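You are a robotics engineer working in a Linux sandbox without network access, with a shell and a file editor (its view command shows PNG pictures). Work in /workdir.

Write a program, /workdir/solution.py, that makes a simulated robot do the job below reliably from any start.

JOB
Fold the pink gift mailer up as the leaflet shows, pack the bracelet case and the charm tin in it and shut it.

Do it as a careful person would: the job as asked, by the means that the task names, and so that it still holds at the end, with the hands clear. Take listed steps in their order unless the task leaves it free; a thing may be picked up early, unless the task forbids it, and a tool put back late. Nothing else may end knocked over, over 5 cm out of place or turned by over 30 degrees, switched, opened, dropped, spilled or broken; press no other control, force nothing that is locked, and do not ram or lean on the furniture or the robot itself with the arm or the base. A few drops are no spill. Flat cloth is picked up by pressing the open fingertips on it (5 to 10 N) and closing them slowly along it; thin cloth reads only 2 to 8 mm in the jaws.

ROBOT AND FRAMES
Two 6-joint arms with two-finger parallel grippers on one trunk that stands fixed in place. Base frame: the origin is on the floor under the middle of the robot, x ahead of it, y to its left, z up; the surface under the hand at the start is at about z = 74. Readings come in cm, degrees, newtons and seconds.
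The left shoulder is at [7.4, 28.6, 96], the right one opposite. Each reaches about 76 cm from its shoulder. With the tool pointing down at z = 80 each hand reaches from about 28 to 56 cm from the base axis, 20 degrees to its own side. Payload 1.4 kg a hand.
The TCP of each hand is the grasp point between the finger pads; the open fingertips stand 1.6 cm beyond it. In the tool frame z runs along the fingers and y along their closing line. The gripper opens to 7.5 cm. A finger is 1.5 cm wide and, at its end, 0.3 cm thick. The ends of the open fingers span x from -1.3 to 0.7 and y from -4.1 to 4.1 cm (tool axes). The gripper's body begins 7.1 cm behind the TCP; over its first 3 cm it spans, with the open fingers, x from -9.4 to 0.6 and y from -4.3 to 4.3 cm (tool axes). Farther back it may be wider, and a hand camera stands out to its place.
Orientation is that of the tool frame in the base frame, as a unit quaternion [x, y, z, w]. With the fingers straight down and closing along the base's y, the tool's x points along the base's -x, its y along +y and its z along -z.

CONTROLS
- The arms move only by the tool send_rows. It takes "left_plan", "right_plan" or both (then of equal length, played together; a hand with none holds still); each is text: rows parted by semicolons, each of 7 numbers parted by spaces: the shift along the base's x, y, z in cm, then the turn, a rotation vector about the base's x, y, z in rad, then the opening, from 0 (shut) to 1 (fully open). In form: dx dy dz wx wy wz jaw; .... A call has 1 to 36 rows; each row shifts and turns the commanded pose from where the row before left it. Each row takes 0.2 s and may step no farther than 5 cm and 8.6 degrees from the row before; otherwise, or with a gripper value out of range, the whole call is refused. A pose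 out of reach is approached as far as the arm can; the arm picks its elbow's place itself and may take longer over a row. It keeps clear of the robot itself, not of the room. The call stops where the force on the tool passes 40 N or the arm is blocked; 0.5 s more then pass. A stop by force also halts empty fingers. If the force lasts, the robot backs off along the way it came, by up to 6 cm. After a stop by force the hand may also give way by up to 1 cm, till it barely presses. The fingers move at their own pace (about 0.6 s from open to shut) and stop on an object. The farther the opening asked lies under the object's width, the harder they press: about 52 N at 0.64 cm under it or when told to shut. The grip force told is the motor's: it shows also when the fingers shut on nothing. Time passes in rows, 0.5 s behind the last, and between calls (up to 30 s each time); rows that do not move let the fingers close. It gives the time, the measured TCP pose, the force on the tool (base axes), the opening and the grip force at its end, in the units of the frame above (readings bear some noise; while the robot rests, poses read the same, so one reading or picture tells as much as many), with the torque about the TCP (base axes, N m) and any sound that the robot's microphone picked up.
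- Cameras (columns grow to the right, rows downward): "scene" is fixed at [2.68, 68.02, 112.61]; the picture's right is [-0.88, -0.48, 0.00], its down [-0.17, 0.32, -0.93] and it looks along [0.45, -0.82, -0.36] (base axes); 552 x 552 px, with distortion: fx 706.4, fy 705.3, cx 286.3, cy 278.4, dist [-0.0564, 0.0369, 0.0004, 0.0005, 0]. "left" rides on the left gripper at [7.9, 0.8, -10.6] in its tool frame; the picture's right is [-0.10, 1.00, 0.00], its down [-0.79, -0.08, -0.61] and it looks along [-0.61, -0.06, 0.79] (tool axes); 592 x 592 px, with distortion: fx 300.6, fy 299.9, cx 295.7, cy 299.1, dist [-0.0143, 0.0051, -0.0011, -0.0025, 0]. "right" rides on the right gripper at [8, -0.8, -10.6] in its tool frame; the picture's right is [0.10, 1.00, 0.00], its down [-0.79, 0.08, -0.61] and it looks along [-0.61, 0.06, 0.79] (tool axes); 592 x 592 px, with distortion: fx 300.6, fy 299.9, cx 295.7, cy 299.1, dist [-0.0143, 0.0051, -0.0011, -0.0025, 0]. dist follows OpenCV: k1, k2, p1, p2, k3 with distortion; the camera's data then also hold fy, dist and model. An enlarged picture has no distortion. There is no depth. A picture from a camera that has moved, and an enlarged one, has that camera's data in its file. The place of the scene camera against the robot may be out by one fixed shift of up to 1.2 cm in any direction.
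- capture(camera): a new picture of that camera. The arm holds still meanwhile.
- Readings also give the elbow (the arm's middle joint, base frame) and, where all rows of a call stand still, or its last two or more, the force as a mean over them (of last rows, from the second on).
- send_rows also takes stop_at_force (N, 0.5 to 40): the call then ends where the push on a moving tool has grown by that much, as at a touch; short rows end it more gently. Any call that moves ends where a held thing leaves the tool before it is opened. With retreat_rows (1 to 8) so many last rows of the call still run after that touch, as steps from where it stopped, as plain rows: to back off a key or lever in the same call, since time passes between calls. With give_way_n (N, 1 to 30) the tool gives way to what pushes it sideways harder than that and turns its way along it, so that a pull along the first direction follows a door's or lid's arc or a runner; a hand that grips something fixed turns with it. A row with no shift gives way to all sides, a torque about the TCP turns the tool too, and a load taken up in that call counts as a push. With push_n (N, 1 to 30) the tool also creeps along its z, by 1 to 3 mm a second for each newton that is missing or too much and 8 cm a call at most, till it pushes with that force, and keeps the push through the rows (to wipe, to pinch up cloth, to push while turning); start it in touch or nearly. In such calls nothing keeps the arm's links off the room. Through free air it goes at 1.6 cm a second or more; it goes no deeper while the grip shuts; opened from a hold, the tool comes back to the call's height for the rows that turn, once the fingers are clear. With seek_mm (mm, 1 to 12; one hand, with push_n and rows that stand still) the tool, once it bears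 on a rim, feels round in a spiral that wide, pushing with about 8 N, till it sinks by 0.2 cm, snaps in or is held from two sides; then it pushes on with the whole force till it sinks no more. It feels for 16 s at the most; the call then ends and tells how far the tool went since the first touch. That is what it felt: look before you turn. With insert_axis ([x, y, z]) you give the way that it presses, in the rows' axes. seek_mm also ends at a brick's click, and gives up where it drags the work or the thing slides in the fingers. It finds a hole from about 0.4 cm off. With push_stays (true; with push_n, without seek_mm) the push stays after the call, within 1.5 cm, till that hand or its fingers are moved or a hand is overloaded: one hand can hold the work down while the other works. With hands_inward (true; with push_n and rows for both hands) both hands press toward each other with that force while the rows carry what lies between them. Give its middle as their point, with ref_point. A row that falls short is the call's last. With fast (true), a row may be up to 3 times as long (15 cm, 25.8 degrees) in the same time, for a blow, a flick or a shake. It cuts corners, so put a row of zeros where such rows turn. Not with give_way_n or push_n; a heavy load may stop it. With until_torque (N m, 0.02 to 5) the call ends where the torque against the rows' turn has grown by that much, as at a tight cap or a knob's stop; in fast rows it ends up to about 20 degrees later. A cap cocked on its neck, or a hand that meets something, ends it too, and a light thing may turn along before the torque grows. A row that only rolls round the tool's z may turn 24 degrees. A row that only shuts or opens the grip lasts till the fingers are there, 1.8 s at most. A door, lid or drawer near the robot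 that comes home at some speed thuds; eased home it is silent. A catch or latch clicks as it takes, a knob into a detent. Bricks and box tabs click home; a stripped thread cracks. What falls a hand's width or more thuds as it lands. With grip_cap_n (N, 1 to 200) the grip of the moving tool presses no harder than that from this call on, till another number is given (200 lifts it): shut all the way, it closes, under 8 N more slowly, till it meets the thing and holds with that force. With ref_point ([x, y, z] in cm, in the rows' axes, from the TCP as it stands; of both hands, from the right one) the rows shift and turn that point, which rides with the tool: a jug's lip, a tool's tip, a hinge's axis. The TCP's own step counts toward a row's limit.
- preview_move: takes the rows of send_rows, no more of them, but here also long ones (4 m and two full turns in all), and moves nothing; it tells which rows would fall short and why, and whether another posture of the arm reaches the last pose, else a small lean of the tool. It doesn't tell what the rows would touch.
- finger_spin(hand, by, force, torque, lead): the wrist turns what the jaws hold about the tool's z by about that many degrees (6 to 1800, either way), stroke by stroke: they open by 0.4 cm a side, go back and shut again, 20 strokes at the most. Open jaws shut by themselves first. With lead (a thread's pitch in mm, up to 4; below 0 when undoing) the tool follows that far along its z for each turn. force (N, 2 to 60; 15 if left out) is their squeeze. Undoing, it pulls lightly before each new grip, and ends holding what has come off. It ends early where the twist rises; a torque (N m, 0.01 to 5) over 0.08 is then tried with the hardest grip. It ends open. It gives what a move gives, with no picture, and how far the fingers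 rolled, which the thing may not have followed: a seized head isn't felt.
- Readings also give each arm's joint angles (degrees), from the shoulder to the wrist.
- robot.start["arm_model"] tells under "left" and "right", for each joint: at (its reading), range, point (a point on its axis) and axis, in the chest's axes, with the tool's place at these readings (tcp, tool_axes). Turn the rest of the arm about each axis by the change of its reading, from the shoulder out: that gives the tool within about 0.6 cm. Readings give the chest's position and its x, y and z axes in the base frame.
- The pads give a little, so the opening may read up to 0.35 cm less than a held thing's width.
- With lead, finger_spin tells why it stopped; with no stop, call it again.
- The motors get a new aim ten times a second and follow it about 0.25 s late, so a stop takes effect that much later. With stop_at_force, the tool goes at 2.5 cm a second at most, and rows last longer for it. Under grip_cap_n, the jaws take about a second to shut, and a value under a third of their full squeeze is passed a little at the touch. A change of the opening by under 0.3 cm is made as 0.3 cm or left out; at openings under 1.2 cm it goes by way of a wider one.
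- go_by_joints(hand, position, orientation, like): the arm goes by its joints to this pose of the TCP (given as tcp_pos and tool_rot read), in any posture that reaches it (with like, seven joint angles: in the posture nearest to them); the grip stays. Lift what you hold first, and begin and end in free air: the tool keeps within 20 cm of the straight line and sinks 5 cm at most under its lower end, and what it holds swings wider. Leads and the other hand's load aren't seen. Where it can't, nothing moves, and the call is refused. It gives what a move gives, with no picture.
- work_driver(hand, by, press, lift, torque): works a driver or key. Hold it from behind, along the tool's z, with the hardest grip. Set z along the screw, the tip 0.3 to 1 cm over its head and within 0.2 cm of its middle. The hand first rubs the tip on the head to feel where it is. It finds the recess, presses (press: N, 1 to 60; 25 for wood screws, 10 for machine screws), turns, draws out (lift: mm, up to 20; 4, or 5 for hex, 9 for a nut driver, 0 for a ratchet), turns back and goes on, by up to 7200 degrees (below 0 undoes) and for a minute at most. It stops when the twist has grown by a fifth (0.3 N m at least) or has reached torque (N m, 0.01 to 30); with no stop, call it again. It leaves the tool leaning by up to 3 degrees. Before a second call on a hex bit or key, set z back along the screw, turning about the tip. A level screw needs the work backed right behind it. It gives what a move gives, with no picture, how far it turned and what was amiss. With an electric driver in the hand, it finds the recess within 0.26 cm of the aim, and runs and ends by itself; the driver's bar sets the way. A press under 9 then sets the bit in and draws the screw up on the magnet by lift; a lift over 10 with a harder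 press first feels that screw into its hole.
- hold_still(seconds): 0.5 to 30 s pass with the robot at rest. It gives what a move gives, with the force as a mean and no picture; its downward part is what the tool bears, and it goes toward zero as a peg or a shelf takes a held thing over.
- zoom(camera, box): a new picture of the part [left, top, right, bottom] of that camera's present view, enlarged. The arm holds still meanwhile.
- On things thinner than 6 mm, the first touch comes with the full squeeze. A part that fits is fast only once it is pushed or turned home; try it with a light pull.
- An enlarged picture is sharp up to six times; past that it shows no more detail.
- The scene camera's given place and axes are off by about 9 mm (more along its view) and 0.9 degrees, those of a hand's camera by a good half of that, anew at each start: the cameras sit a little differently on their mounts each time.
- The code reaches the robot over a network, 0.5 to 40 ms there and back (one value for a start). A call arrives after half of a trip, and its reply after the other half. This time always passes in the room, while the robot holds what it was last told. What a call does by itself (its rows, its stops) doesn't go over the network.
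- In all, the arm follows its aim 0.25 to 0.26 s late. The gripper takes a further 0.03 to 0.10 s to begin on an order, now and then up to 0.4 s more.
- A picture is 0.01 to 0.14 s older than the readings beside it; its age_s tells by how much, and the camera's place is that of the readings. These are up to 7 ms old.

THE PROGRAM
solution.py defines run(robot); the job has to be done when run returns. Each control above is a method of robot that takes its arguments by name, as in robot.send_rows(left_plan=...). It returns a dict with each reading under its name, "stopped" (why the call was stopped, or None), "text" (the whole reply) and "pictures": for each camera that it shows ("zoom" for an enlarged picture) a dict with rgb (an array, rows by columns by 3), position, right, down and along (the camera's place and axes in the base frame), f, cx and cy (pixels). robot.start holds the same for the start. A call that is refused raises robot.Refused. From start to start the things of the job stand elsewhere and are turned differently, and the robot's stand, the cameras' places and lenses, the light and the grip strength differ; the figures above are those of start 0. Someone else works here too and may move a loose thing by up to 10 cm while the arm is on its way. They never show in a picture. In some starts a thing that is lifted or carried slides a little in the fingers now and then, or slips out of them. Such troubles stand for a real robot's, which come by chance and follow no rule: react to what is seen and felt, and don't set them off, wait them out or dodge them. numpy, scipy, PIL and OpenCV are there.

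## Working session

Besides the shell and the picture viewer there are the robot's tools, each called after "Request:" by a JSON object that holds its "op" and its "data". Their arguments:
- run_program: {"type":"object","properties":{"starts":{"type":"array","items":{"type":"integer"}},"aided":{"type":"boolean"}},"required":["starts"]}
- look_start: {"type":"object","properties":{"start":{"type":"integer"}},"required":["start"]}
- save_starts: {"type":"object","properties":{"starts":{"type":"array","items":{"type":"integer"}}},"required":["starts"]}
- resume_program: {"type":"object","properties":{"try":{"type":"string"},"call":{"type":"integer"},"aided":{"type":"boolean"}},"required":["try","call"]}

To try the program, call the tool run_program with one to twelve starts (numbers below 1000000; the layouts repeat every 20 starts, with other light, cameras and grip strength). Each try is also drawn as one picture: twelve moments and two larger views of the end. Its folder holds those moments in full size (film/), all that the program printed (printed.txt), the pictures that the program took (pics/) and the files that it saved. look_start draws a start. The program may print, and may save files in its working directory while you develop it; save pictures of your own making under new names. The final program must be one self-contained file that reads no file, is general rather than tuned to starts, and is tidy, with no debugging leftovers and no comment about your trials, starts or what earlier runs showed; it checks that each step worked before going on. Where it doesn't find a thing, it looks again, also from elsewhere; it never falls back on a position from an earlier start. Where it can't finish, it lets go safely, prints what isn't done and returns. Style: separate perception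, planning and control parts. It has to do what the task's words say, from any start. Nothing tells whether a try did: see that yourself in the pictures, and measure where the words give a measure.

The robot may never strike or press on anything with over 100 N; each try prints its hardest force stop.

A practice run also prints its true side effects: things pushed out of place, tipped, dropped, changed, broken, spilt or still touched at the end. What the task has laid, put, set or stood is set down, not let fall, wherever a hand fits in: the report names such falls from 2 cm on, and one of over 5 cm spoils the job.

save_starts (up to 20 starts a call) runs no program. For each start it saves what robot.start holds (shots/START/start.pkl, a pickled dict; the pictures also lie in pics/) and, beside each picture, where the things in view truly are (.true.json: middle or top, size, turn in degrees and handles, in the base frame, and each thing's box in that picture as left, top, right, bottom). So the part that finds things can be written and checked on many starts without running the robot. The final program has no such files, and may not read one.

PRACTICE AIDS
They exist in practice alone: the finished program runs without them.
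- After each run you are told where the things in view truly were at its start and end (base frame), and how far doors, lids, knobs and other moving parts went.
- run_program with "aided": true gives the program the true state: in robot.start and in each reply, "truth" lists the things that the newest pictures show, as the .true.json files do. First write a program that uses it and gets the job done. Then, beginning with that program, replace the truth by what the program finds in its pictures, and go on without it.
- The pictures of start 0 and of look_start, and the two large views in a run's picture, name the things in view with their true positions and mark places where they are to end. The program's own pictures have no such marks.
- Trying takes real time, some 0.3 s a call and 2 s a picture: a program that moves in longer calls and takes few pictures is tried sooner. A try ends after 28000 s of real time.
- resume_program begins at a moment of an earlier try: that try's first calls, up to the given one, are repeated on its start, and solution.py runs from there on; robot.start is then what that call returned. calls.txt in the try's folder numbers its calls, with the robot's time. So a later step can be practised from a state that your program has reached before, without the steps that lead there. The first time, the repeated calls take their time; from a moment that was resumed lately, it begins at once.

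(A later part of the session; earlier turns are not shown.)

```bash
cd /workdir && ls && wc -l src/*.py dev/*.py && cat solution.py && ls runs | tail -5
```

```text
dev
pics
runs
shots
solution.py
src
start0
   21 src/a_head.py
  185 src/b_geometry.py
  273 src/c_perception.py
  216 src/d_control.py
  218 src/e_planning.py
   31 dev/armerr.py
   17 dev/cam0.py
   24 dev/clear.py
   14 dev/fitbody.py
   37 dev/fitclear.py
   13 dev/fitclear2.py
   25 dev/fitclear3.py
   65 dev/flat0.py
   20 dev/geo.py
   89 dev/harness.py
   23 dev/layouts.py
   94 dev/lib0.py
   17 dev/meas.py
   54 dev/mock.py
   12 dev/mont.py
   21 dev/reach.py
    9 dev/stiff.py
   26 dev/tips0.py
 1504 total
import sys,re; sys.path.insert(0,'/workdir/dev')
from harness import *
def run(robot):
    j,c,r=job_from(robot,'/workdir/runs/038_start14/ck_front.pkl')
    def look(t): c.picture('scene'); sync(c); show(c,t)
    look('start')
    far,near,flap=Crease(WING_X,-22,0,4.9),Crease(-WING_X,-22,180,4.9),Crease(0,FLAP_Y,-90,4.78)
    for cr,hd in ((far,90),(near,90),(flap,0)):
        for tilt in (-3,-5,-1.5):
            ok=j.lift_edge('right',cr,hd,tilt); look('lift')
            if ok: break
    checkpoint(j,c,'lifted')
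    j.come_over('right',j.at((15,-22,3),90,32,-90))
    j.hold_down('left',0,-16,-90,36,90,18); show(c,'hold','left'); look('held')
    j.fold_over('right',far,90,32,-90,15,162); look('far')
    j.fold_over('right',near,90,32,-90,15,162); look('near')
    j.fold_over('right',flap,0,25,-90,15,115); look('flap')
    j.rise('right'); j.rise('left'); look('end')
    checkpoint(j,c,'wings')
037_start14
038_start14
039_start14
040_start14
041_start14
```

```bash
cd /workdir && cat src/a_head.py src/b_geometry.py src/d_control.py
```

```text
"""Fold a roll-end gift mailer with two arms, pack two things in it and shut it.

Parts: geometry (mailer and arm models), perception (one estimate of the arms'
errors and the mailer's state, fed by pictures), control (moves in true
coordinates) and planning (the folding steps).  Units: cm and degrees.
"""
import re

import cv2
import numpy as np
from scipy.ndimage import map_coordinates
from scipy.spatial.transform import Rotation

HANDS = ("left", "right")
TABLE = 74.0
EX, EY, EZ = np.eye(3)


class Trouble(Exception):
    """A step cannot be carried out or did not work."""


# =============================================================================
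# Geometry
# =============================================================================

def vec(*values):
    return np.array(values, float)


def unit(v):
    return v / (np.linalg.norm(v, axis=-1, keepdims=True) + 1e-12)


def turn(axis, degrees):
    """Rotation matrix about a unit axis."""
    return cv2.Rodrigues(np.asarray(axis, float) * np.radians(degrees))[0]


def turn_vector(rotation):
    """Rotation vector of a matrix, in radians."""
    return Rotation.from_matrix(rotation).as_rotvec()


def sin(degrees):
    return np.sin(np.radians(degrees))


def cos(degrees):
    return np.cos(np.radians(degrees))


def wrap(degrees, period=360.0):
    return (degrees + period / 2) % period - period / 2


def frame(rotation=None, position=(0, 0, 0)):
    out = np.eye(4)
    if rotation is not None:
        out[:3, :3] = rotation
    out[:3, 3] = position
    return out


def small_frame(shift, degrees, about=np.zeros(3)):
    """A shift and a turn (rotation vector in degrees) about a point."""
    rotation = turn(degrees, 1.0)
    return frame(rotation, about + shift - rotation @ about)


def invert(pose):
    return frame(pose[:3, :3].T, -pose[:3, :3].T @ pose[:3, 3])


def carry(pose, points):
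    return np.asarray(points, float) @ pose[:3, :3].T + pose[:3, 3]


def square_up(matrix):
    u, _, vt = np.linalg.svd(matrix)
    return u @ vt


# ---- The mailer --------------------------------------------------------------
# Mailer axes: origin in the middle of the floor panel's thickness, x toward the
# far side wall, y toward the front wall, z up.  Outlines are those of the flat blank.

CARD = 0.3
SIDE_X, END_Y, WALL, EAR_Y = 8.65, 7.65, 5.72, 7.33
ROLL_Y, INNER_Y, INNER_END = 13.35, 14.02, 19.49
LID_Y, FLAP_Y, FLAP_END, WING_X = -13.37, -27.67, -32.45, 8.2


def both_halves(half):
    return half + [(-x, y) for x, y in reversed(half)]


class Panel:
    def __init__(self, parent, pivot, axis, outline, holes=()):
        self.parent = parent
        self.pivot = vec(*pivot, 0)
        self.axis = np.asarray(axis, float)
        points = np.array(outline, np.float32)
        self.outline = points if cv2.contourArea(points, True) > 0 else points[::-1].copy()
        self.holes = [np.array(h, np.float32) for h in holes]


def make_panels():
    slot = [(3.05, 6.73), (3.05, 7.16), (6.65, 7.16), (6.65, 6.73)]
    panels = {
        "floor": Panel(None, (0, 0), EX, both_halves([(SIDE_X, -END_Y), (SIDE_X, END_Y)]),
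                       [slot, [(-x, y) for x, y in reversed(slot)]]),
        "front": Panel("floor", (0, END_Y), EX, both_halves([(8.75, END_Y), (8.75, ROLL_Y)])),
        "roll": Panel("front", (0, ROLL_Y), EX, both_halves([(8.45, ROLL_Y), (8.45, INNER_Y)])),
        "inner": Panel("roll", (0, INNER_Y), EX, both_halves(
            [(8.45, INNER_Y), (8.2, INNER_END), (6.55, INNER_END), (6.45, 19.79),
             (3.15, 19.79), (3.05, INNER_END)])),
        "back": Panel("floor", (0, -END_Y), -EX, both_halves([(SIDE_X, LID_Y), (SIDE_X, -END_Y)])),
        "lid": Panel("back", (0, LID_Y), -EX, both_halves([(WING_X, FLAP_Y), (WING_X, LID_Y)])),
        "flap": Panel("lid", (0, FLAP_Y), -EX, both_halves([(6.57, FLAP_END), (7.68, FLAP_Y)])),
    }
    ear = [(8.97, EAR_Y), (14.2, EAR_Y), (14.2, 11.3), (13.1, 13.25), (8.97, 13.25)]
    wing = [(WING_X, -26.93), (13.1, -24.97), (13.1, -19.25), (12.2, -17.45), (11.2, -15.95),
            (10.2, -14.8), (9.2, -14.12), (WING_X, -13.9)]
    for name, s in (("far", 1), ("near", -1)):
        side = [(SIDE_X, -EAR_Y), (14.38, -EAR_Y), (14.38, EAR_Y), (SIDE_X, EAR_Y)]
        panels[name + " side"] = Panel("floor", (s * SIDE_X, 0), -s * EY, [(s * x, y) for x, y in side])
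        for end, e in (("front", 1), ("back", -1)):
            panels[f"{name} {end} ear"] = Panel(name + " side", (0, e * EAR_Y), e * EX,
                                                [(s * x, e * y) for x, y in ear])
        panels[name + " wing"] = Panel("lid", (s * WING_X, 0), -s * EY, [(s * x, y) for x, y in wing])
    return panels


PANELS = make_panels()
HINGES = [name for name in PANELS if name != "floor"]
SIDES = {1: "far", -1: "near"}


def hinge_chain(name):
    """The hinges between the floor and a panel."""
    return [] if name == "floor" else hinge_chain(PANELS[name].parent) + [name]


def panel_frames(floor, angles):
    """For each panel, the pose that takes flat-blank points to their folded place."""
    frames = {"floor": floor}
    for name in HINGES:
        panel = PANELS[name]
        frames[name] = frames[panel.parent] @ small_frame(0.0, panel.axis * angles[name], panel.pivot)
    return frames


# ---- The arms ----------------------------------------------------------------

JOINTS = [0, 1, 3, 4, 5, 6]
FINGERS_DOWN = np.diag([-1.0, 1.0, -1.0])
TIP = vec(0.15, 0, 1.6)


class Arm:
    """Kinematics of one arm as its motors read it."""

    def __init__(self, model, chest):
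        self.rest = np.array(model["at"], float)[JOINTS]
        self.limits = np.array(model["range"], float)[JOINTS]
        self.points = np.array(model["point"], float)[JOINTS] + chest
        self.axes = unit(np.array(model["axis"], float)[JOINTS])
        self.tool = frame(square_up(np.array(model["tool_axes"]).T), np.array(model["tcp"]) + chest)

    def chain(self, joints):
        """The tool's pose, and a point on and the direction of each joint's axis."""
        pose, points, axes = np.eye(4), [], []
        for point, axis, change in zip(self.points, self.axes, joints - self.rest):
            points.append(carry(pose, point))
            axes.append(pose[:3, :3] @ axis)
            pose = pose @ small_frame(0.0, axis * change, point)
        return pose @ self.tool, np.array(points), np.array(axes)

    def solve(self, goal, seed, margin=1.5):
        """Joint angles for a tool pose, and by how much they miss it."""
        joints = np.array(seed, float)
        for _ in range(40):
            pose, points, axes = self.chain(joints)
            miss = np.r_[goal[:3, 3] - pose[:3, 3], 15 * turn_vector(goal[:3, :3] @ pose[:3, :3].T)]
            if np.linalg.norm(miss) < 0.01:
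                break
            jacobian = np.vstack([np.cross(axes, pose[:3, 3] - points).T, 15 * axes.T])
            step = np.degrees(jacobian.T @ np.linalg.solve(jacobian @ jacobian.T + 0.5 * np.eye(6), miss))
            step *= min(1.0, 25 / np.abs(step).max())
            moved = np.clip(joints + step, self.limits[:, 0] + margin, self.limits[:, 1] - margin)
            if np.abs(moved - joints).max() < 0.002:
                break
            joints = moved
        return joints, np.linalg.norm(miss)

    def gravity(self, joints):
        """Rough torque of the links' weight on each joint, N m."""
        pose, points, axes = self.chain(joints)
        centres = [(points[1] + points[2]) / 2, (points[2] + points[3]) / 2, points[4],
                   0.7 * points[5] + 0.3 * pose[:3, 3]]
        torque = np.zeros(6)
        for centre, mass, last in zip(centres, (1.5, 1.0, 0.7, 0.9), (2, 3, 4, 6)):
            torque[:last] += (np.cross(centre - points[:last], -0.0981 * mass * EZ) * axes[:last]).sum(1)
        return torque


# =============================================================================
# Control
# =============================================================================

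JAW = 7.5
SERVO_GIVE = 1 / vec(5.2, 5.2, 5.2, 0.35, 0.35, 0.35)    # degrees per N m


class Station:
    """A place on a hand's way: the true pose, the opening, and the force exerted at the tool point ref."""

    def __init__(self, pose, jaw=None, push=(0, 0, 0), ref=TIP):
        self.pose, self.jaw, self.push, self.ref = pose, jaw, np.asarray(push, float), np.asarray(ref, float)

    @property
    def point(self):
        return carry(self.pose, self.ref)

    def shifted(self, shift):
        return Station(frame(None, shift) @ self.pose, self.jaw, self.push, self.ref)

    def toward(self, other, share):
        rotation = turn(np.degrees(turn_vector(other.pose[:3, :3] @ self.pose[:3, :3].T)), share) @ self.pose[:3, :3]
        ref = (1 - share) * self.ref + share * other.ref
        point = (1 - share) * self.point + share * other.point
        return Station(frame(rotation, point - rotation @ ref), (1 - share) * self.jaw + share * other.jaw,
                       (1 - share) * self.push + share * other.push, ref)


class Control:
    """Moves the hands to true poses, by way of the estimate of the arms' errors."""

    def __init__(self, robot):
        self.robot = robot
        self.reading = robot.start
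        chest = np.array(robot.start["chest position"], float)
        self.arms = {h: Arm(robot.start["arm_model"][h], chest) for h in HANDS}
        self.estimate = Estimate(self.arms)
        self.sent, self.aimed, self.station = {}, {}, {}
        for hand in HANDS:
            self.rebase(hand, min(JAW, round(self.opening(hand), 1)))

    # ---- readings

    def read_pose(self, hand):
        return frame(Rotation.from_quat(self.reading[hand + "_tool_rot"]).as_matrix(),
                     self.reading[hand + "_tcp_pos"])

    def joints(self, hand):
        return np.array(self.reading[hand + "_joint angles"], float)[JOINTS]

    def opening(self, hand):
        return self.reading[hand + "_grip_width"]

    def force(self, hand):
        return np.array(self.reading.get(hand + "_mean force", self.reading[hand + "_force"]), float)

    def pose(self, hand):
        """Where the tool truly is."""
        return self.estimate.correction(hand, self.joints(hand)) @ self.read_pose(hand)

    def picture(self, camera, box=None):
        if box is None:
            data = self.robot.capture(camera=camera)["pictures"][camera]
        else:
            data = self.robot.zoom(camera=camera, box=[int(v) for v in box])["pictures"]["zoom"]
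        if camera == "scene":
            return Picture(data, camera)
        return Picture(data, camera, self.joints(camera), self.read_pose(camera))

    # ---- from stations to rows

    def rebase(self, hand, jaw):
        """Takes the place where the hand stands as the place where it is told to be."""
        self.sent[hand], self.aimed[hand] = self.read_pose(hand), self.joints(hand)
        self.station[hand] = Station(self.pose(hand), jaw)

    def joints_for(self, hand, station, seed):
        """The joint aims that bring the tool to a station with its force, and the miss."""
        arm = self.arms[hand]
        for _ in range(3):
            offsets, shoulder = self.estimate.arm_errors(hand, seed)
            goal = invert(shoulder) @ station.pose
            true, _ = arm.solve(goal, seed + offsets, margin=-8)
            seed, change = true - offsets, np.abs(true - offsets - seed).max()
            if change < 4:
                break
        pose, points, axes = arm.chain(true)
        torque = np.cross(axes, carry(pose, station.ref) - points) @ station.push / 100
        joints = seed + torque * (SERVO_GIVE + self.estimate.sag(hand))
        allowed = np.clip(joints, arm.limits[:, 0] + 1.5, arm.limits[:, 1] - 1.5)
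        reached = arm.chain(true + allowed - joints)[0]
        miss = np.r_[goal[:3, 3] - reached[:3, 3], 15 * turn_vector(goal[:3, :3] @ reached[:3, :3].T)]
        return allowed, np.linalg.norm(miss)

    def reaches(self, hand, station):
        return self.joints_for(hand, station, self.aimed[hand])[1] < 0.1

    def rows(self, hand, stations, step):
        """Stations and joint aims, row by row, along straight lines."""
        out, last, joints = [], self.station[hand], self.aimed[hand]
        for station in stations:
            station = Station(station.pose, last.jaw if station.jaw is None else station.jaw, station.push, station.ref)
            way = np.linalg.norm(carry(last.pose, station.ref) - station.point)
            angle = np.degrees(np.linalg.norm(turn_vector(station.pose[:3, :3] @ last.pose[:3, :3].T)))
            push = np.linalg.norm(station.push - last.push)
            count = int(np.ceil(max(way / step, angle / min(7.0, 2 + 3 * step), push / 8, 1e-6)))
            for k in range(1, count + 1):
                between = last.toward(station, k / count)
                joints, miss = self.joints_for(hand, between, joints)
                if miss > 0.3:
                    raise Trouble(f"the {hand} hand cannot reach along its path")
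                out.append((between, joints))
            last = station
        return out

    def send(self, rows, **options):
        """Sends rows, each a station and joint aims for one or both hands; returns why they were cut short."""
        plans = {hand: [] for hand in rows[0]}
        for row in rows:
            for hand, (station, joints) in row.items():
                pose, last = self.arms[hand].chain(joints)[0], self.sent[hand]
                numbers = [*(pose[:3, 3] - last[:3, 3]), *turn_vector(pose[:3, :3] @ last[:3, :3].T),
                           np.clip(station.jaw / JAW, 0, 1)]
                plans[hand].append(" ".join(f"{v:.5f}" for v in numbers))
                self.station[hand], self.aimed[hand], self.sent[hand] = station, joints, pose
        self.reading = self.robot.send_rows(**{hand + "_plan": "; ".join(plan) for hand, plan in plans.items()},
                                            **options)
        return self.reading["stopped"] or next((k for k in self.reading if "out of reach" in k), None)

    def split(self, rows):
        """The same rows, with more put between those that lie too far apart."""
        out, last = [], dict(self.aimed)
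        for row in rows:
            count = 1
            for hand, (_, joints) in row.items():
                step = invert(self.arms[hand].chain(last[hand])[0]) @ self.arms[hand].chain(joints)[0]
                count = max(count, np.linalg.norm(step[:3, 3]) / 4.4, np.degrees(np.linalg.norm(turn_vector(step[:3, :3]))) / 7.6)
            for share in np.linspace(0, 1, int(np.ceil(count)) + 1)[1:]:
                out.append({hand: (station, last[hand] + share * (joints - last[hand]))
                            for hand, (station, joints) in row.items()})
            last.update({hand: joints for hand, (_, joints) in row.items()})
        return out

    def play(self, paths, **options):
        """Plays paths for one or both hands, and goes on where card only slipped from between the fingers."""
        length = max(len(path) for path in paths.values())
        rows = self.split([{hand: path[min(k, len(path) - 1)] for hand, path in paths.items()} for k in range(length)])
        slips = 0
        while rows:
            fault = self.send(rows[:36], **options)
            if not fault:
                rows = rows[36:]
                continue
            still = {hand: (self.station[hand], self.aimed[hand]) for hand in HANDS}
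            for hand in HANDS:
                self.rebase(hand, self.station[hand].jaw)
            slips += 1
            if "left the tool" not in fault or slips > 6:
                raise Trouble(f"a move was cut short: {fault}")
            stopped_in = re.search(r"row (\d+)", fault)
            done = min(int(stopped_in.group(1)) if stopped_in else 36, len(rows), 36) - 1
            rows = self.split([{**still, **row} for row in rows[done:]])

    def move(self, hand, *stations, step=3.0, rest=0, **options):
        path = self.rows(hand, stations, step)
        self.play({hand: path + path[-1:] * rest}, **options)

    def swing(self, **stations):
        """Takes hands through free air by their joints."""
        paths = {}
        for hand, station in stations.items():
            start = self.aimed[hand]
            goal, miss = self.joints_for(hand, station, start)
            if miss > 0.3:
                raise Trouble(f"the {hand} hand cannot reach its place")
            station = Station(station.pose, self.station[hand].jaw if station.jaw is None else station.jaw, ref=station.ref)
            count = int(np.ceil(max((np.abs(goal - start) / (3, 3, 4, 5, 5, 5)).max(), 1)))
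            paths[hand] = [(station, start + (goal - start) * k / count) for k in range(1, count + 1)]
        self.play(paths)

    def grip(self, hand, jaw, rows=5, **options):
        now = self.station[hand]
        self.play({hand: [(Station(now.pose, jaw, now.push, now.ref), self.aimed[hand])] * rows}, **options)

    def wait(self, seconds):
        self.reading = self.robot.hold_still(seconds=seconds)

    def bear_down(self, hand, station, start=0.5):
        """Sets the tool down by feel and presses with a station's push; returns how far that lifts the aim."""
        bare, wanted = Station(station.pose, station.jaw, ref=station.ref), -station.push[2]
        for lift in np.arange(start, -2.0, -0.3):
            self.move(hand, bare.shifted(lift * EZ), step=1.0)
            if self.force(hand)[2] > 9:
                break
        else:
            raise Trouble(f"the {hand} hand finds nothing to press on")
        tips = [carry(self.arms[hand].chain(self.joints_for(hand, s, self.aimed[hand])[0])[0], s.ref) for s in (bare, station)]
        give = (tips[0][2] - tips[1][2]) / wanted
        lift += give * (0.7 * self.force(hand)[2] + 0.3 * wanted)
        for _ in range(6):
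            self.move(hand, station.shifted(lift * EZ), step=1.0, rest=1)
            excess = self.force(hand)[2] - wanted
            if abs(excess) < 2.5:
                break
            lift += np.clip(0.6 * give * excess, -0.5, 0.5)
        return lift

    def press_along(self, hand, stations, lift, chunk=3, **options):
        """Follows stations that press down, keeping their push by feel; returns the last lift of the aim."""
        for first in range(0, len(stations), chunk):
            part = stations[first:first + chunk]
            self.move(hand, *[station.shifted(lift * EZ) for station in part], step=0.8, **options)
            lift += np.clip((self.force(hand)[2] + part[-1].push[2]) / 45, -0.2, 0.4)
        return lift
```

```bash
cd /workdir && cat src/e_planning.py dev/harness.py
```

```text
# =============================================================================
# Planning
# =============================================================================

OWN = {"left": 1, "right": -1}
OTHER = {"left": "right", "right": "left"}
SETTING_TIME = 8.0


def tool_pose(point, heading, lean=0.0, toward=0.0, ref=TIP):
    """The tool with its point ref at a place, turned by heading and leaning toward a bearing."""
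    rotation = turn(vec(-sin(toward), cos(toward), 0), lean) @ turn(EZ, heading) @ FINGERS_DOWN
    return frame(rotation, np.asarray(point, float) - rotation @ ref)


def fingertip(side, gap):
    """The tool point at the end of one finger."""
    return TIP + (0, side * (gap / 2 + 0.12), 0)


class Crease:
    """The place where a panel that lies on the table is worked: on its hinge, facing out by a bearing."""

    def __init__(self, x, y, bearing, width):
        self.origin, self.bearing, self.width = vec(x, y, 0), bearing, width
        self.out = vec(cos(bearing), sin(bearing), 0)

    def point(self, out, up):
        return self.origin + out * self.out + up * EZ


class Job:
    def __init__(self, robot):
        self.control = Control(robot)
        self.estimate = self.control.estimate

    # ---- places and ways

    def at(self, point, heading, lean=0.0, toward=0.0, jaw=None, push=(0, 0, 0), ref=TIP):
        """A station in the mailer's axes, with heights from the table."""
        x, y, _, _, _, yaw = self.estimate.mean[Estimate.POSE]
        base = frame(turn(EZ, yaw), (x, y, TABLE))
        return Station(base @ tool_pose(point, heading, lean, toward, ref), jaw, base[:3, :3] @ vec(*push), ref)

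    def travel_height(self):
        """A height at which the fingertips clear the mailer as it stands."""
        frames = self.estimate.frames()
        return 3.0 + max(carry(frames[name], np.c_[panel.outline, np.zeros(len(panel.outline))])[:, 2].max()
                         for name, panel in PANELS.items())

    def raised(self, hand, station, height):
        """A station lifted to a height, and leant toward the shoulder if it is out of reach there."""
        point = vec(*station.point[:2], max(height, station.point[2]))
        axis = unit(np.cross(EZ, self.control.arms[hand].points[0] - point))
        for lean in (0, 8, 16, 24):
            rotation = turn(axis, lean) @ station.pose[:3, :3]
            leant = Station(frame(rotation, point - rotation @ station.ref), station.jaw, ref=station.ref)
            if self.control.reaches(hand, leant):
                break
        return leant

    def rise(self, hand, height=None):
        now, height = self.control.station[hand], height or self.travel_height()
        if now.point[2] < height - 0.5:
            self.control.move(hand, self.raised(hand, now, height))

    def come_over(self, hand, station, height=None):
        height = height or self.travel_height()
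        self.rise(hand, height)
        self.control.swing(**{hand: self.raised(hand, station, height)})

    def park(self, hand):
        self.rise(hand, self.travel_height() + 3)
        self.control.swing(**{hand: Station(tool_pose((28, OWN[hand] * 36, TABLE + 18), -OWN[hand] * 20))})

    def hold_down(self, hand, x, y, heading, lean, toward, force=20):
        def press(height, push=0):
            return self.at((x, y, height), heading, lean, toward, 0, (0, 0, -push))

        self.come_over(hand, press(2))
        self.control.move(hand, press(1.2))
        self.control.bear_down(hand, press(CARD, force))

    # ---- folds

    def lift_edge(self, hand, crease, heading, tilt=-3):
        """Bends a flat panel up: one fingertip pins its parent while the other pad carries its edge."""
        control, width = self.control, crease.width
        inset = (JAW - width) * 0.62
        inner = -np.sign(vec(-sin(heading), cos(heading), 0) @ crease.out)

        def pinch(roll, gap, press, jaw, height=0.0):
            return self.at(crease.point(-inset, CARD + height), heading, roll, crease.bearing + 180,
                           jaw, (0, 0, -press), fingertip(inner, gap))

        self.come_over(hand, pinch(tilt, JAW, 0, JAW))
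        control.move(hand, pinch(tilt, JAW, 0, JAW, 1.4), grip_cap_n=12)
        lift = control.bear_down(hand, pinch(tilt, JAW, 22, JAW), 0.8)
        self.note("down", hand)
        lift = control.press_along(hand, [pinch(tilt, width + inset, 22, width - 1)] * 6, lift, chunk=6)
        self.note("shut", hand)
        roll, gap = tilt, control.opening(hand)
        if gap > width + 0.1:
            def edge(angle):
                return vec(control.opening(hand) - width * (1 - cos(angle)) + 0.15 * sin(angle),
                           width * sin(angle) - 0.15 * cos(angle) - 0.15)

            offset, path = edge(0) @ vec(-sin(tilt), cos(tilt)), []
            for angle in range(4, 49, 4):
                gap = np.sqrt(edge(angle) @ edge(angle) - offset ** 2)
                roll = np.degrees(np.arctan2(*edge(angle)[::-1]) - np.arctan2(offset, gap))
                path.append(pinch(roll, gap, 22, width - 1))
            for k in range(0, 12, 3):
                lift = control.press_along(hand, path[k:k + 3], lift)
                self.note("roll", hand)
            control.wait(4)
            self.note("lifted", hand)
        held = control.opening(hand) > width - 0.5
        control.move(hand, pinch(roll, gap, 22, JAW, lift), pinch(roll - 5, JAW, 10, JAW, lift / 2),
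                     pinch(min(roll, 12), JAW, 5, JAW), pinch(min(roll, 10), JAW, 0, JAW, 3), step=0.8)
        return held

    def fold_over(self, hand, crease, heading, lean, toward, start, end):
        """Carries a lifted panel over to the end of its hinge's travel and lets the crease set."""
        control, width = self.control, crease.width

        def finger(out, up, push=(0, 0)):
            return self.at(crease.point(out, up), heading, lean, toward, 0, push[0] * crease.out + push[1] * EZ)

        def on_edge(angle):
            return finger(width * cos(angle) + 0.45, max(width * sin(angle) - 1.0, 0.5), (angle / 20 - 5, 2))

        def on_face(angle, force=0):
            radius = width - 0.9
            return finger(radius * cos(angle) + 0.4 * sin(angle), 0.15 + radius * sin(angle) - 0.4 * cos(angle),
                          (-force * sin(angle), force * cos(angle)))

        self.come_over(hand, finger(width + 1.5, 3))
        control.move(hand, finger(width + 1.5, 2), grip_cap_n=200)
        control.move(hand, finger(width + 1.2, 0.6), finger(width * cos(start) + 0.5, 0.6),
                     *[on_edge(a) for a in np.arange(start, 60, 10)], step=0.6)
        self.note("edge", hand)
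        control.move(hand, *[on_face(a, 3) for a in [*range(70, end, 10), end]], step=1.5)
        control.wait(SETTING_TIME)
        self.note("over", hand)
        control.move(hand, *[on_face(a) for a in range(end - 10, int(0.6 * end) - 10, -10)], finger(3.5, width - 0.9), step=1.5)

    def grip_side(self, hand, side, y):
        """Takes a standing side wall by its top edge and keeps it nearly upright."""
        def grip(angle, jaw):
            station = self.at((side * (SIDE_X + 3.0 / np.tan(np.radians(angle))), y, 3.2), -OWN[hand] * 90, 35,
                              OWN[hand] * 90, jaw)
            tilt = small_frame(0.0, self.estimate.floor[:3, 1] * side * 4, station.point)
            return Station(tilt @ station.pose, jaw)

        angle = self.estimate.angles[SIDES[side] + " side"]
        self.come_over(hand, grip(angle, 4))
        self.control.move(hand, grip(angle, 4), step=2, grip_cap_n=30)
        self.control.move(hand, grip(86, 0), rest=5)

    def let_go(self, hand, jaw=4):
        self.control.grip(hand, jaw, rows=3)
        self.rise(hand)

    def fold_ear(self, hand, side, end):
        """Sweeps an ear in to the end of its hinge's travel and lets the crease set."""
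        control = self.control
        height, radius = 2.5, 4.8
        hinge = vec(side * (SIDE_X + 0.15), end * EAR_Y, height)

        def finger(angle, force=0.0, clear=0.7):
            along, normal = vec(-side * sin(angle), end * cos(angle), 0), vec(side * cos(angle), end * sin(angle), 0)
            return self.at(hinge + radius * along + clear * normal, -end * 90, 38, end * 90, 0, -force * normal)

        self.come_over(hand, finger(0, clear=2.6))
        control.move(hand, finger(0, clear=2.6))
        for angles in ((0, 15, 30, 45), (60, 75, 90), (105, 120, 135)):
            control.move(hand, *[finger(a, a / 70) for a in angles], step=1.0)
            self.note(f"sweep {angles[-1]}", hand)
        control.wait(SETTING_TIME)
        self.note("held", hand)
        control.move(hand, *[finger(a) for a in (120, 100, 80, 60)], step=1.5)

    def roll_front(self, hand):
        """Raises the front wall, rolls its inner wall over the ears and pinches the tabs home."""
        control = self.control

        def finger(y, z, lean, gap=0.0, squeeze=0.0):
            return self.at((0, y, z), 0, lean, 90, gap - squeeze, ref=fingertip(-1, gap))

        def shaped(front, bend, squeeze=0.0):
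            """One finger on the inner wall, the other behind the front wall."""
            slope = front + bend
            lean, radius = np.interp(slope, (140, 180, 270), (48, 32, 0)), np.interp(slope, (140, 200), (4.6, 3.6))
            spot = (5.7 * vec(cos(front), sin(front)) + 0.67 * vec(cos(front + bend / 2), sin(front + bend / 2))
                    + radius * vec(cos(slope), sin(slope)) + 0.3 * vec(sin(slope), -cos(slope)))
            normal = vec(sin(front), -cos(front))
            gap = (0.3 - spot @ normal) / (vec(cos(lean), -sin(lean)) @ normal) - 0.24
            gap = np.interp(slope, (85, 110, 135, 155), (0, gap + 0.8, gap + 0.8, gap))
            return finger(*(spot + (END_Y, CARD / 2)), lean, np.clip(gap, 0, JAW), squeeze)

        self.come_over(hand, finger(21.5, 2, 48))
        control.move(hand, finger(21.5, 2, 48), grip_cap_n=40)
        control.move(hand, finger(20.5, 0.5, 48), finger(18.8, 0.5, 48), finger(18.0, 1.6, 48), step=0.6)
        self.note("under", hand)
        for shapes in (((20, 22), (35, 38)), ((48, 55), (56, 75)), ((60, 95),), ((62, 110),), ((62, 120),), ((63, 130),), ((64, 140),), ((70, 138),),
                       ((76, 140),), ((80, 148),), ((84, 158),), ((87, 168),), ((90, 180),)):
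            control.move(hand, *[shaped(*s) for s in shapes], step=0.7)
            self.note(f"roll {shapes[-1]}", hand)
        control.move(hand, shaped(90, 180, 0.8), rest=5)
        self.note("pinch", hand)
        control.wait(3)
        self.let_go(hand, 3)
        self.note("free", hand)

    def note(self, tag, hand):
        show(self.control, tag + str(self.control.force(OTHER[hand]).round()), hand)
import sys, glob, pickle, os, time, traceback
import numpy as np
np.set_printoptions(precision=2, suppress=True, linewidth=200)
for f in sorted(glob.glob('/workdir/src/*.py')): exec(compile(open(f).read(), f, 'exec'), globals())
TN={'left side':'far side','right side':'near side','left front ear':'far front ear','right front ear':'near front ear','left back ear':'far back ear','right back ear':'near back ear','front wall':'front','wall top':'roll','inner wall':'inner','back wall':'back','lid':'lid','lid flap':'flap','left lid wing':'far wing','right lid wing':'near wing'}
SH={'far side':'fS','near side':'nS','far front ear':'fFE','near front ear':'nFE','far back ear':'fBE','near back ear':'nBE','front':'F','roll':'R','inner':'I','back':'B','lid':'L','flap':'Fl','far wing':'fW','near wing':'nW'}
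LOG=None
def log(*a):
    global LOG
    if LOG is None: LOG=open('log.txt','w')
    print(*a,file=LOG,flush=True)
class Spy:
    """Wraps the robot: counts calls, keeps the truth, logs sounds."""
    def __init__(s,r): s.r=r; s.start=r.start; s.Refused=r.Refused; s.n=0; s.T={}; s.fresh=set(); s.note(r.start); s.t=0
    def note(s,o):
        s.fresh=set()
        for t in o.get('truth',[]):
            n=t['name'].replace('pink gift mailer ',''); n=TN.get(n,n); s.T[n]=t; s.fresh.add(n)
        s.t=o.get('t',getattr(s,'t',0))
    def __getattr__(s,k):
        f=getattr(s.r,k)
        def g(**kw):
            o=f(**kw); s.n+=1; s.note(o)
            if o.get('stopped'): log('  STOP',s.n,o['stopped'][:90],o['left_force'],o['right_force'])
            for l in o['text'].split('\n'):
                if any(w in l for w in ('sound','short','heard','click','reach','thud')): log('  TEXT',s.n,l[:260])
            return o
        return g
    def ang(s): return {h:s.T[h]['now'] for h in HINGES if h in s.T}
    def box(s):
        m=s.T['pink gift mailer']; return np.array(m['centre']),(m['yaw']%360)-180
    def line(s,only=None):
        if 'pink gift mailer' not in s.T: return ''
        c,y=s.box(); b='box %.1f %.1f %.1f y%.0f t%.0f | '%(*c,y,s.T['pink gift mailer']['tilt']); k=np.r_[c,y/4,s.T['pink gift mailer']['tilt']/4]
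        if np.abs(k-s.__dict__.get('lastbox',0)).max()<0.15: b='| '
        else: s.lastbox=k
        return b+' '.join('%s=%.0f%s'%(SH[h],a,'' if h in s.fresh else '?') for h,a in s.ang().items() if abs(a-s.__dict__.setdefault('seen',{}).get(h,0))>0.9 and not s.seen.update({h:a}))
REC=[]
def show(c,tag,*hands):
    out=''
    REC.append(dict(tag=tag,reading={k:v for k,v in c.reading.items() if k not in('pictures','truth','text')},aimed=dict(c.aimed))); pickle.dump((REC,c.arms),open('rec.pkl','wb'))
    for h in hands:
        B=invert(c.estimate.floor); st=c.station[h]; p=carry(B@c.pose(h),st.ref); a=carry(B,st.point); out+=' %s%s lag%s F%s'%(h[0],(p+(0,0,0.15)).round(1),(p-a).round(1),(B[:3,:3]@c.force(h)).round(0))+(' w%.2f g%.0f'%(c.opening(h),c.reading[h+'_grasp_force']) if c.opening(h)>0.1 else '')
    log('#%d %s'%(c.robot.n,tag),out,c.robot.line())
def checkpoint(obj,c,name):
    """Saves the program's state at the present call, for resume_program."""
    r=c.robot; c.robot=None
    try: pickle.dump(dict(obj=obj,n=r.n,T=r.T),open(f'ck_{name}.pkl','wb'))
    finally: c.robot=r
    log('CHECKPOINT',name,'call',r.n)
def restore(robot,path):
    d=pickle.load(open(path,'rb')); r=Spy(robot); r.n=d['n']; r.T={**d['T'],**r.T}; o=d['obj']; c=getattr(o,'control',o); c.robot=r
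    if not hasattr(c,'station'): c.station={h:Station(c.estimate.correction(h,c.aimed[h])@c.sent[h],c.jaw[h]*7.5) for h in HANDS}
    return o,r
def tool(at,heading,lean=0,toward=0,ref=TIP):
    R=turn(vec(-sin(toward),cos(toward),0),lean)@turn(EZ,heading)@FINGERS_DOWN
    return frame(R,np.asarray(at,float)-R@ref)
def M(c,at,heading,lean=0,toward=0,ref=TIP,jaw=None,push=(0,0,0)):
    """Station given in mailer axes, z from the table."""
    x,y,_,_,_,yaw=c.estimate.mean[c.estimate.POSE]
    return Station(frame(turn(EZ,yaw),(x,y,TABLE))@tool(at,heading,lean,toward,ref),jaw,turn(EZ,yaw)@np.array(push,float),ref)
def sync(c):
    cen,yaw=c.robot.box(); e=c.estimate; e.mean[54:56]=cen[:2]; e.mean[59]=yaw
def both(c,step=3.0,rest=0,**kw):
    opts={k:kw.pop(k) for k in list(kw) if k not in HANDS}
    paths={h:c.rows(h,ps,step) for h,ps in kw.items()}
    return c.play({h:p+p[-1:]*rest for h,p in paths.items()},**opts)
def job_from(robot,path):
    o,r=restore(robot,path)
    if isinstance(o,Control):
        j=Job.__new__(Job); j.control=o; j.estimate=o.estimate; o=j
    return o,o.control,r
def sync(c):
    r=c.robot; cen,yaw=r.box(); e=c.estimate; e.mean[54:56]=cen[:2]
    if abs(wrap(e.mean[59]-yaw))>0.7: e.mean[59]=yaw
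    for h,a in r.ang().items(): e.mean[e.index(h)]=a

TRACK=[]
_play=Control.play
def _spy_play(self,paths,**kw):
    last={h:self.aimed[h] for h in paths}
    sl=self.__dict__.setdefault('dev_slack',{h:np.zeros(6) for h in HANDS})
    for h,p in paths.items():
        for st,q in p: sl[h]=np.clip(sl[h]+(q-last[h])/0.6,-1,1); last[h]=q
    _play(self,paths,**kw)
    who=traceback.extract_stack()[-3].name
    for h in paths: TRACK.append((h,who,self.aimed[h],sl[h].copy(),self.joints(h),self.arms[h].gravity(self.joints(h)),self.force(h)))
    pickle.dump(TRACK,open('track.pkl','wb'))
Control.play=_spy_play
```

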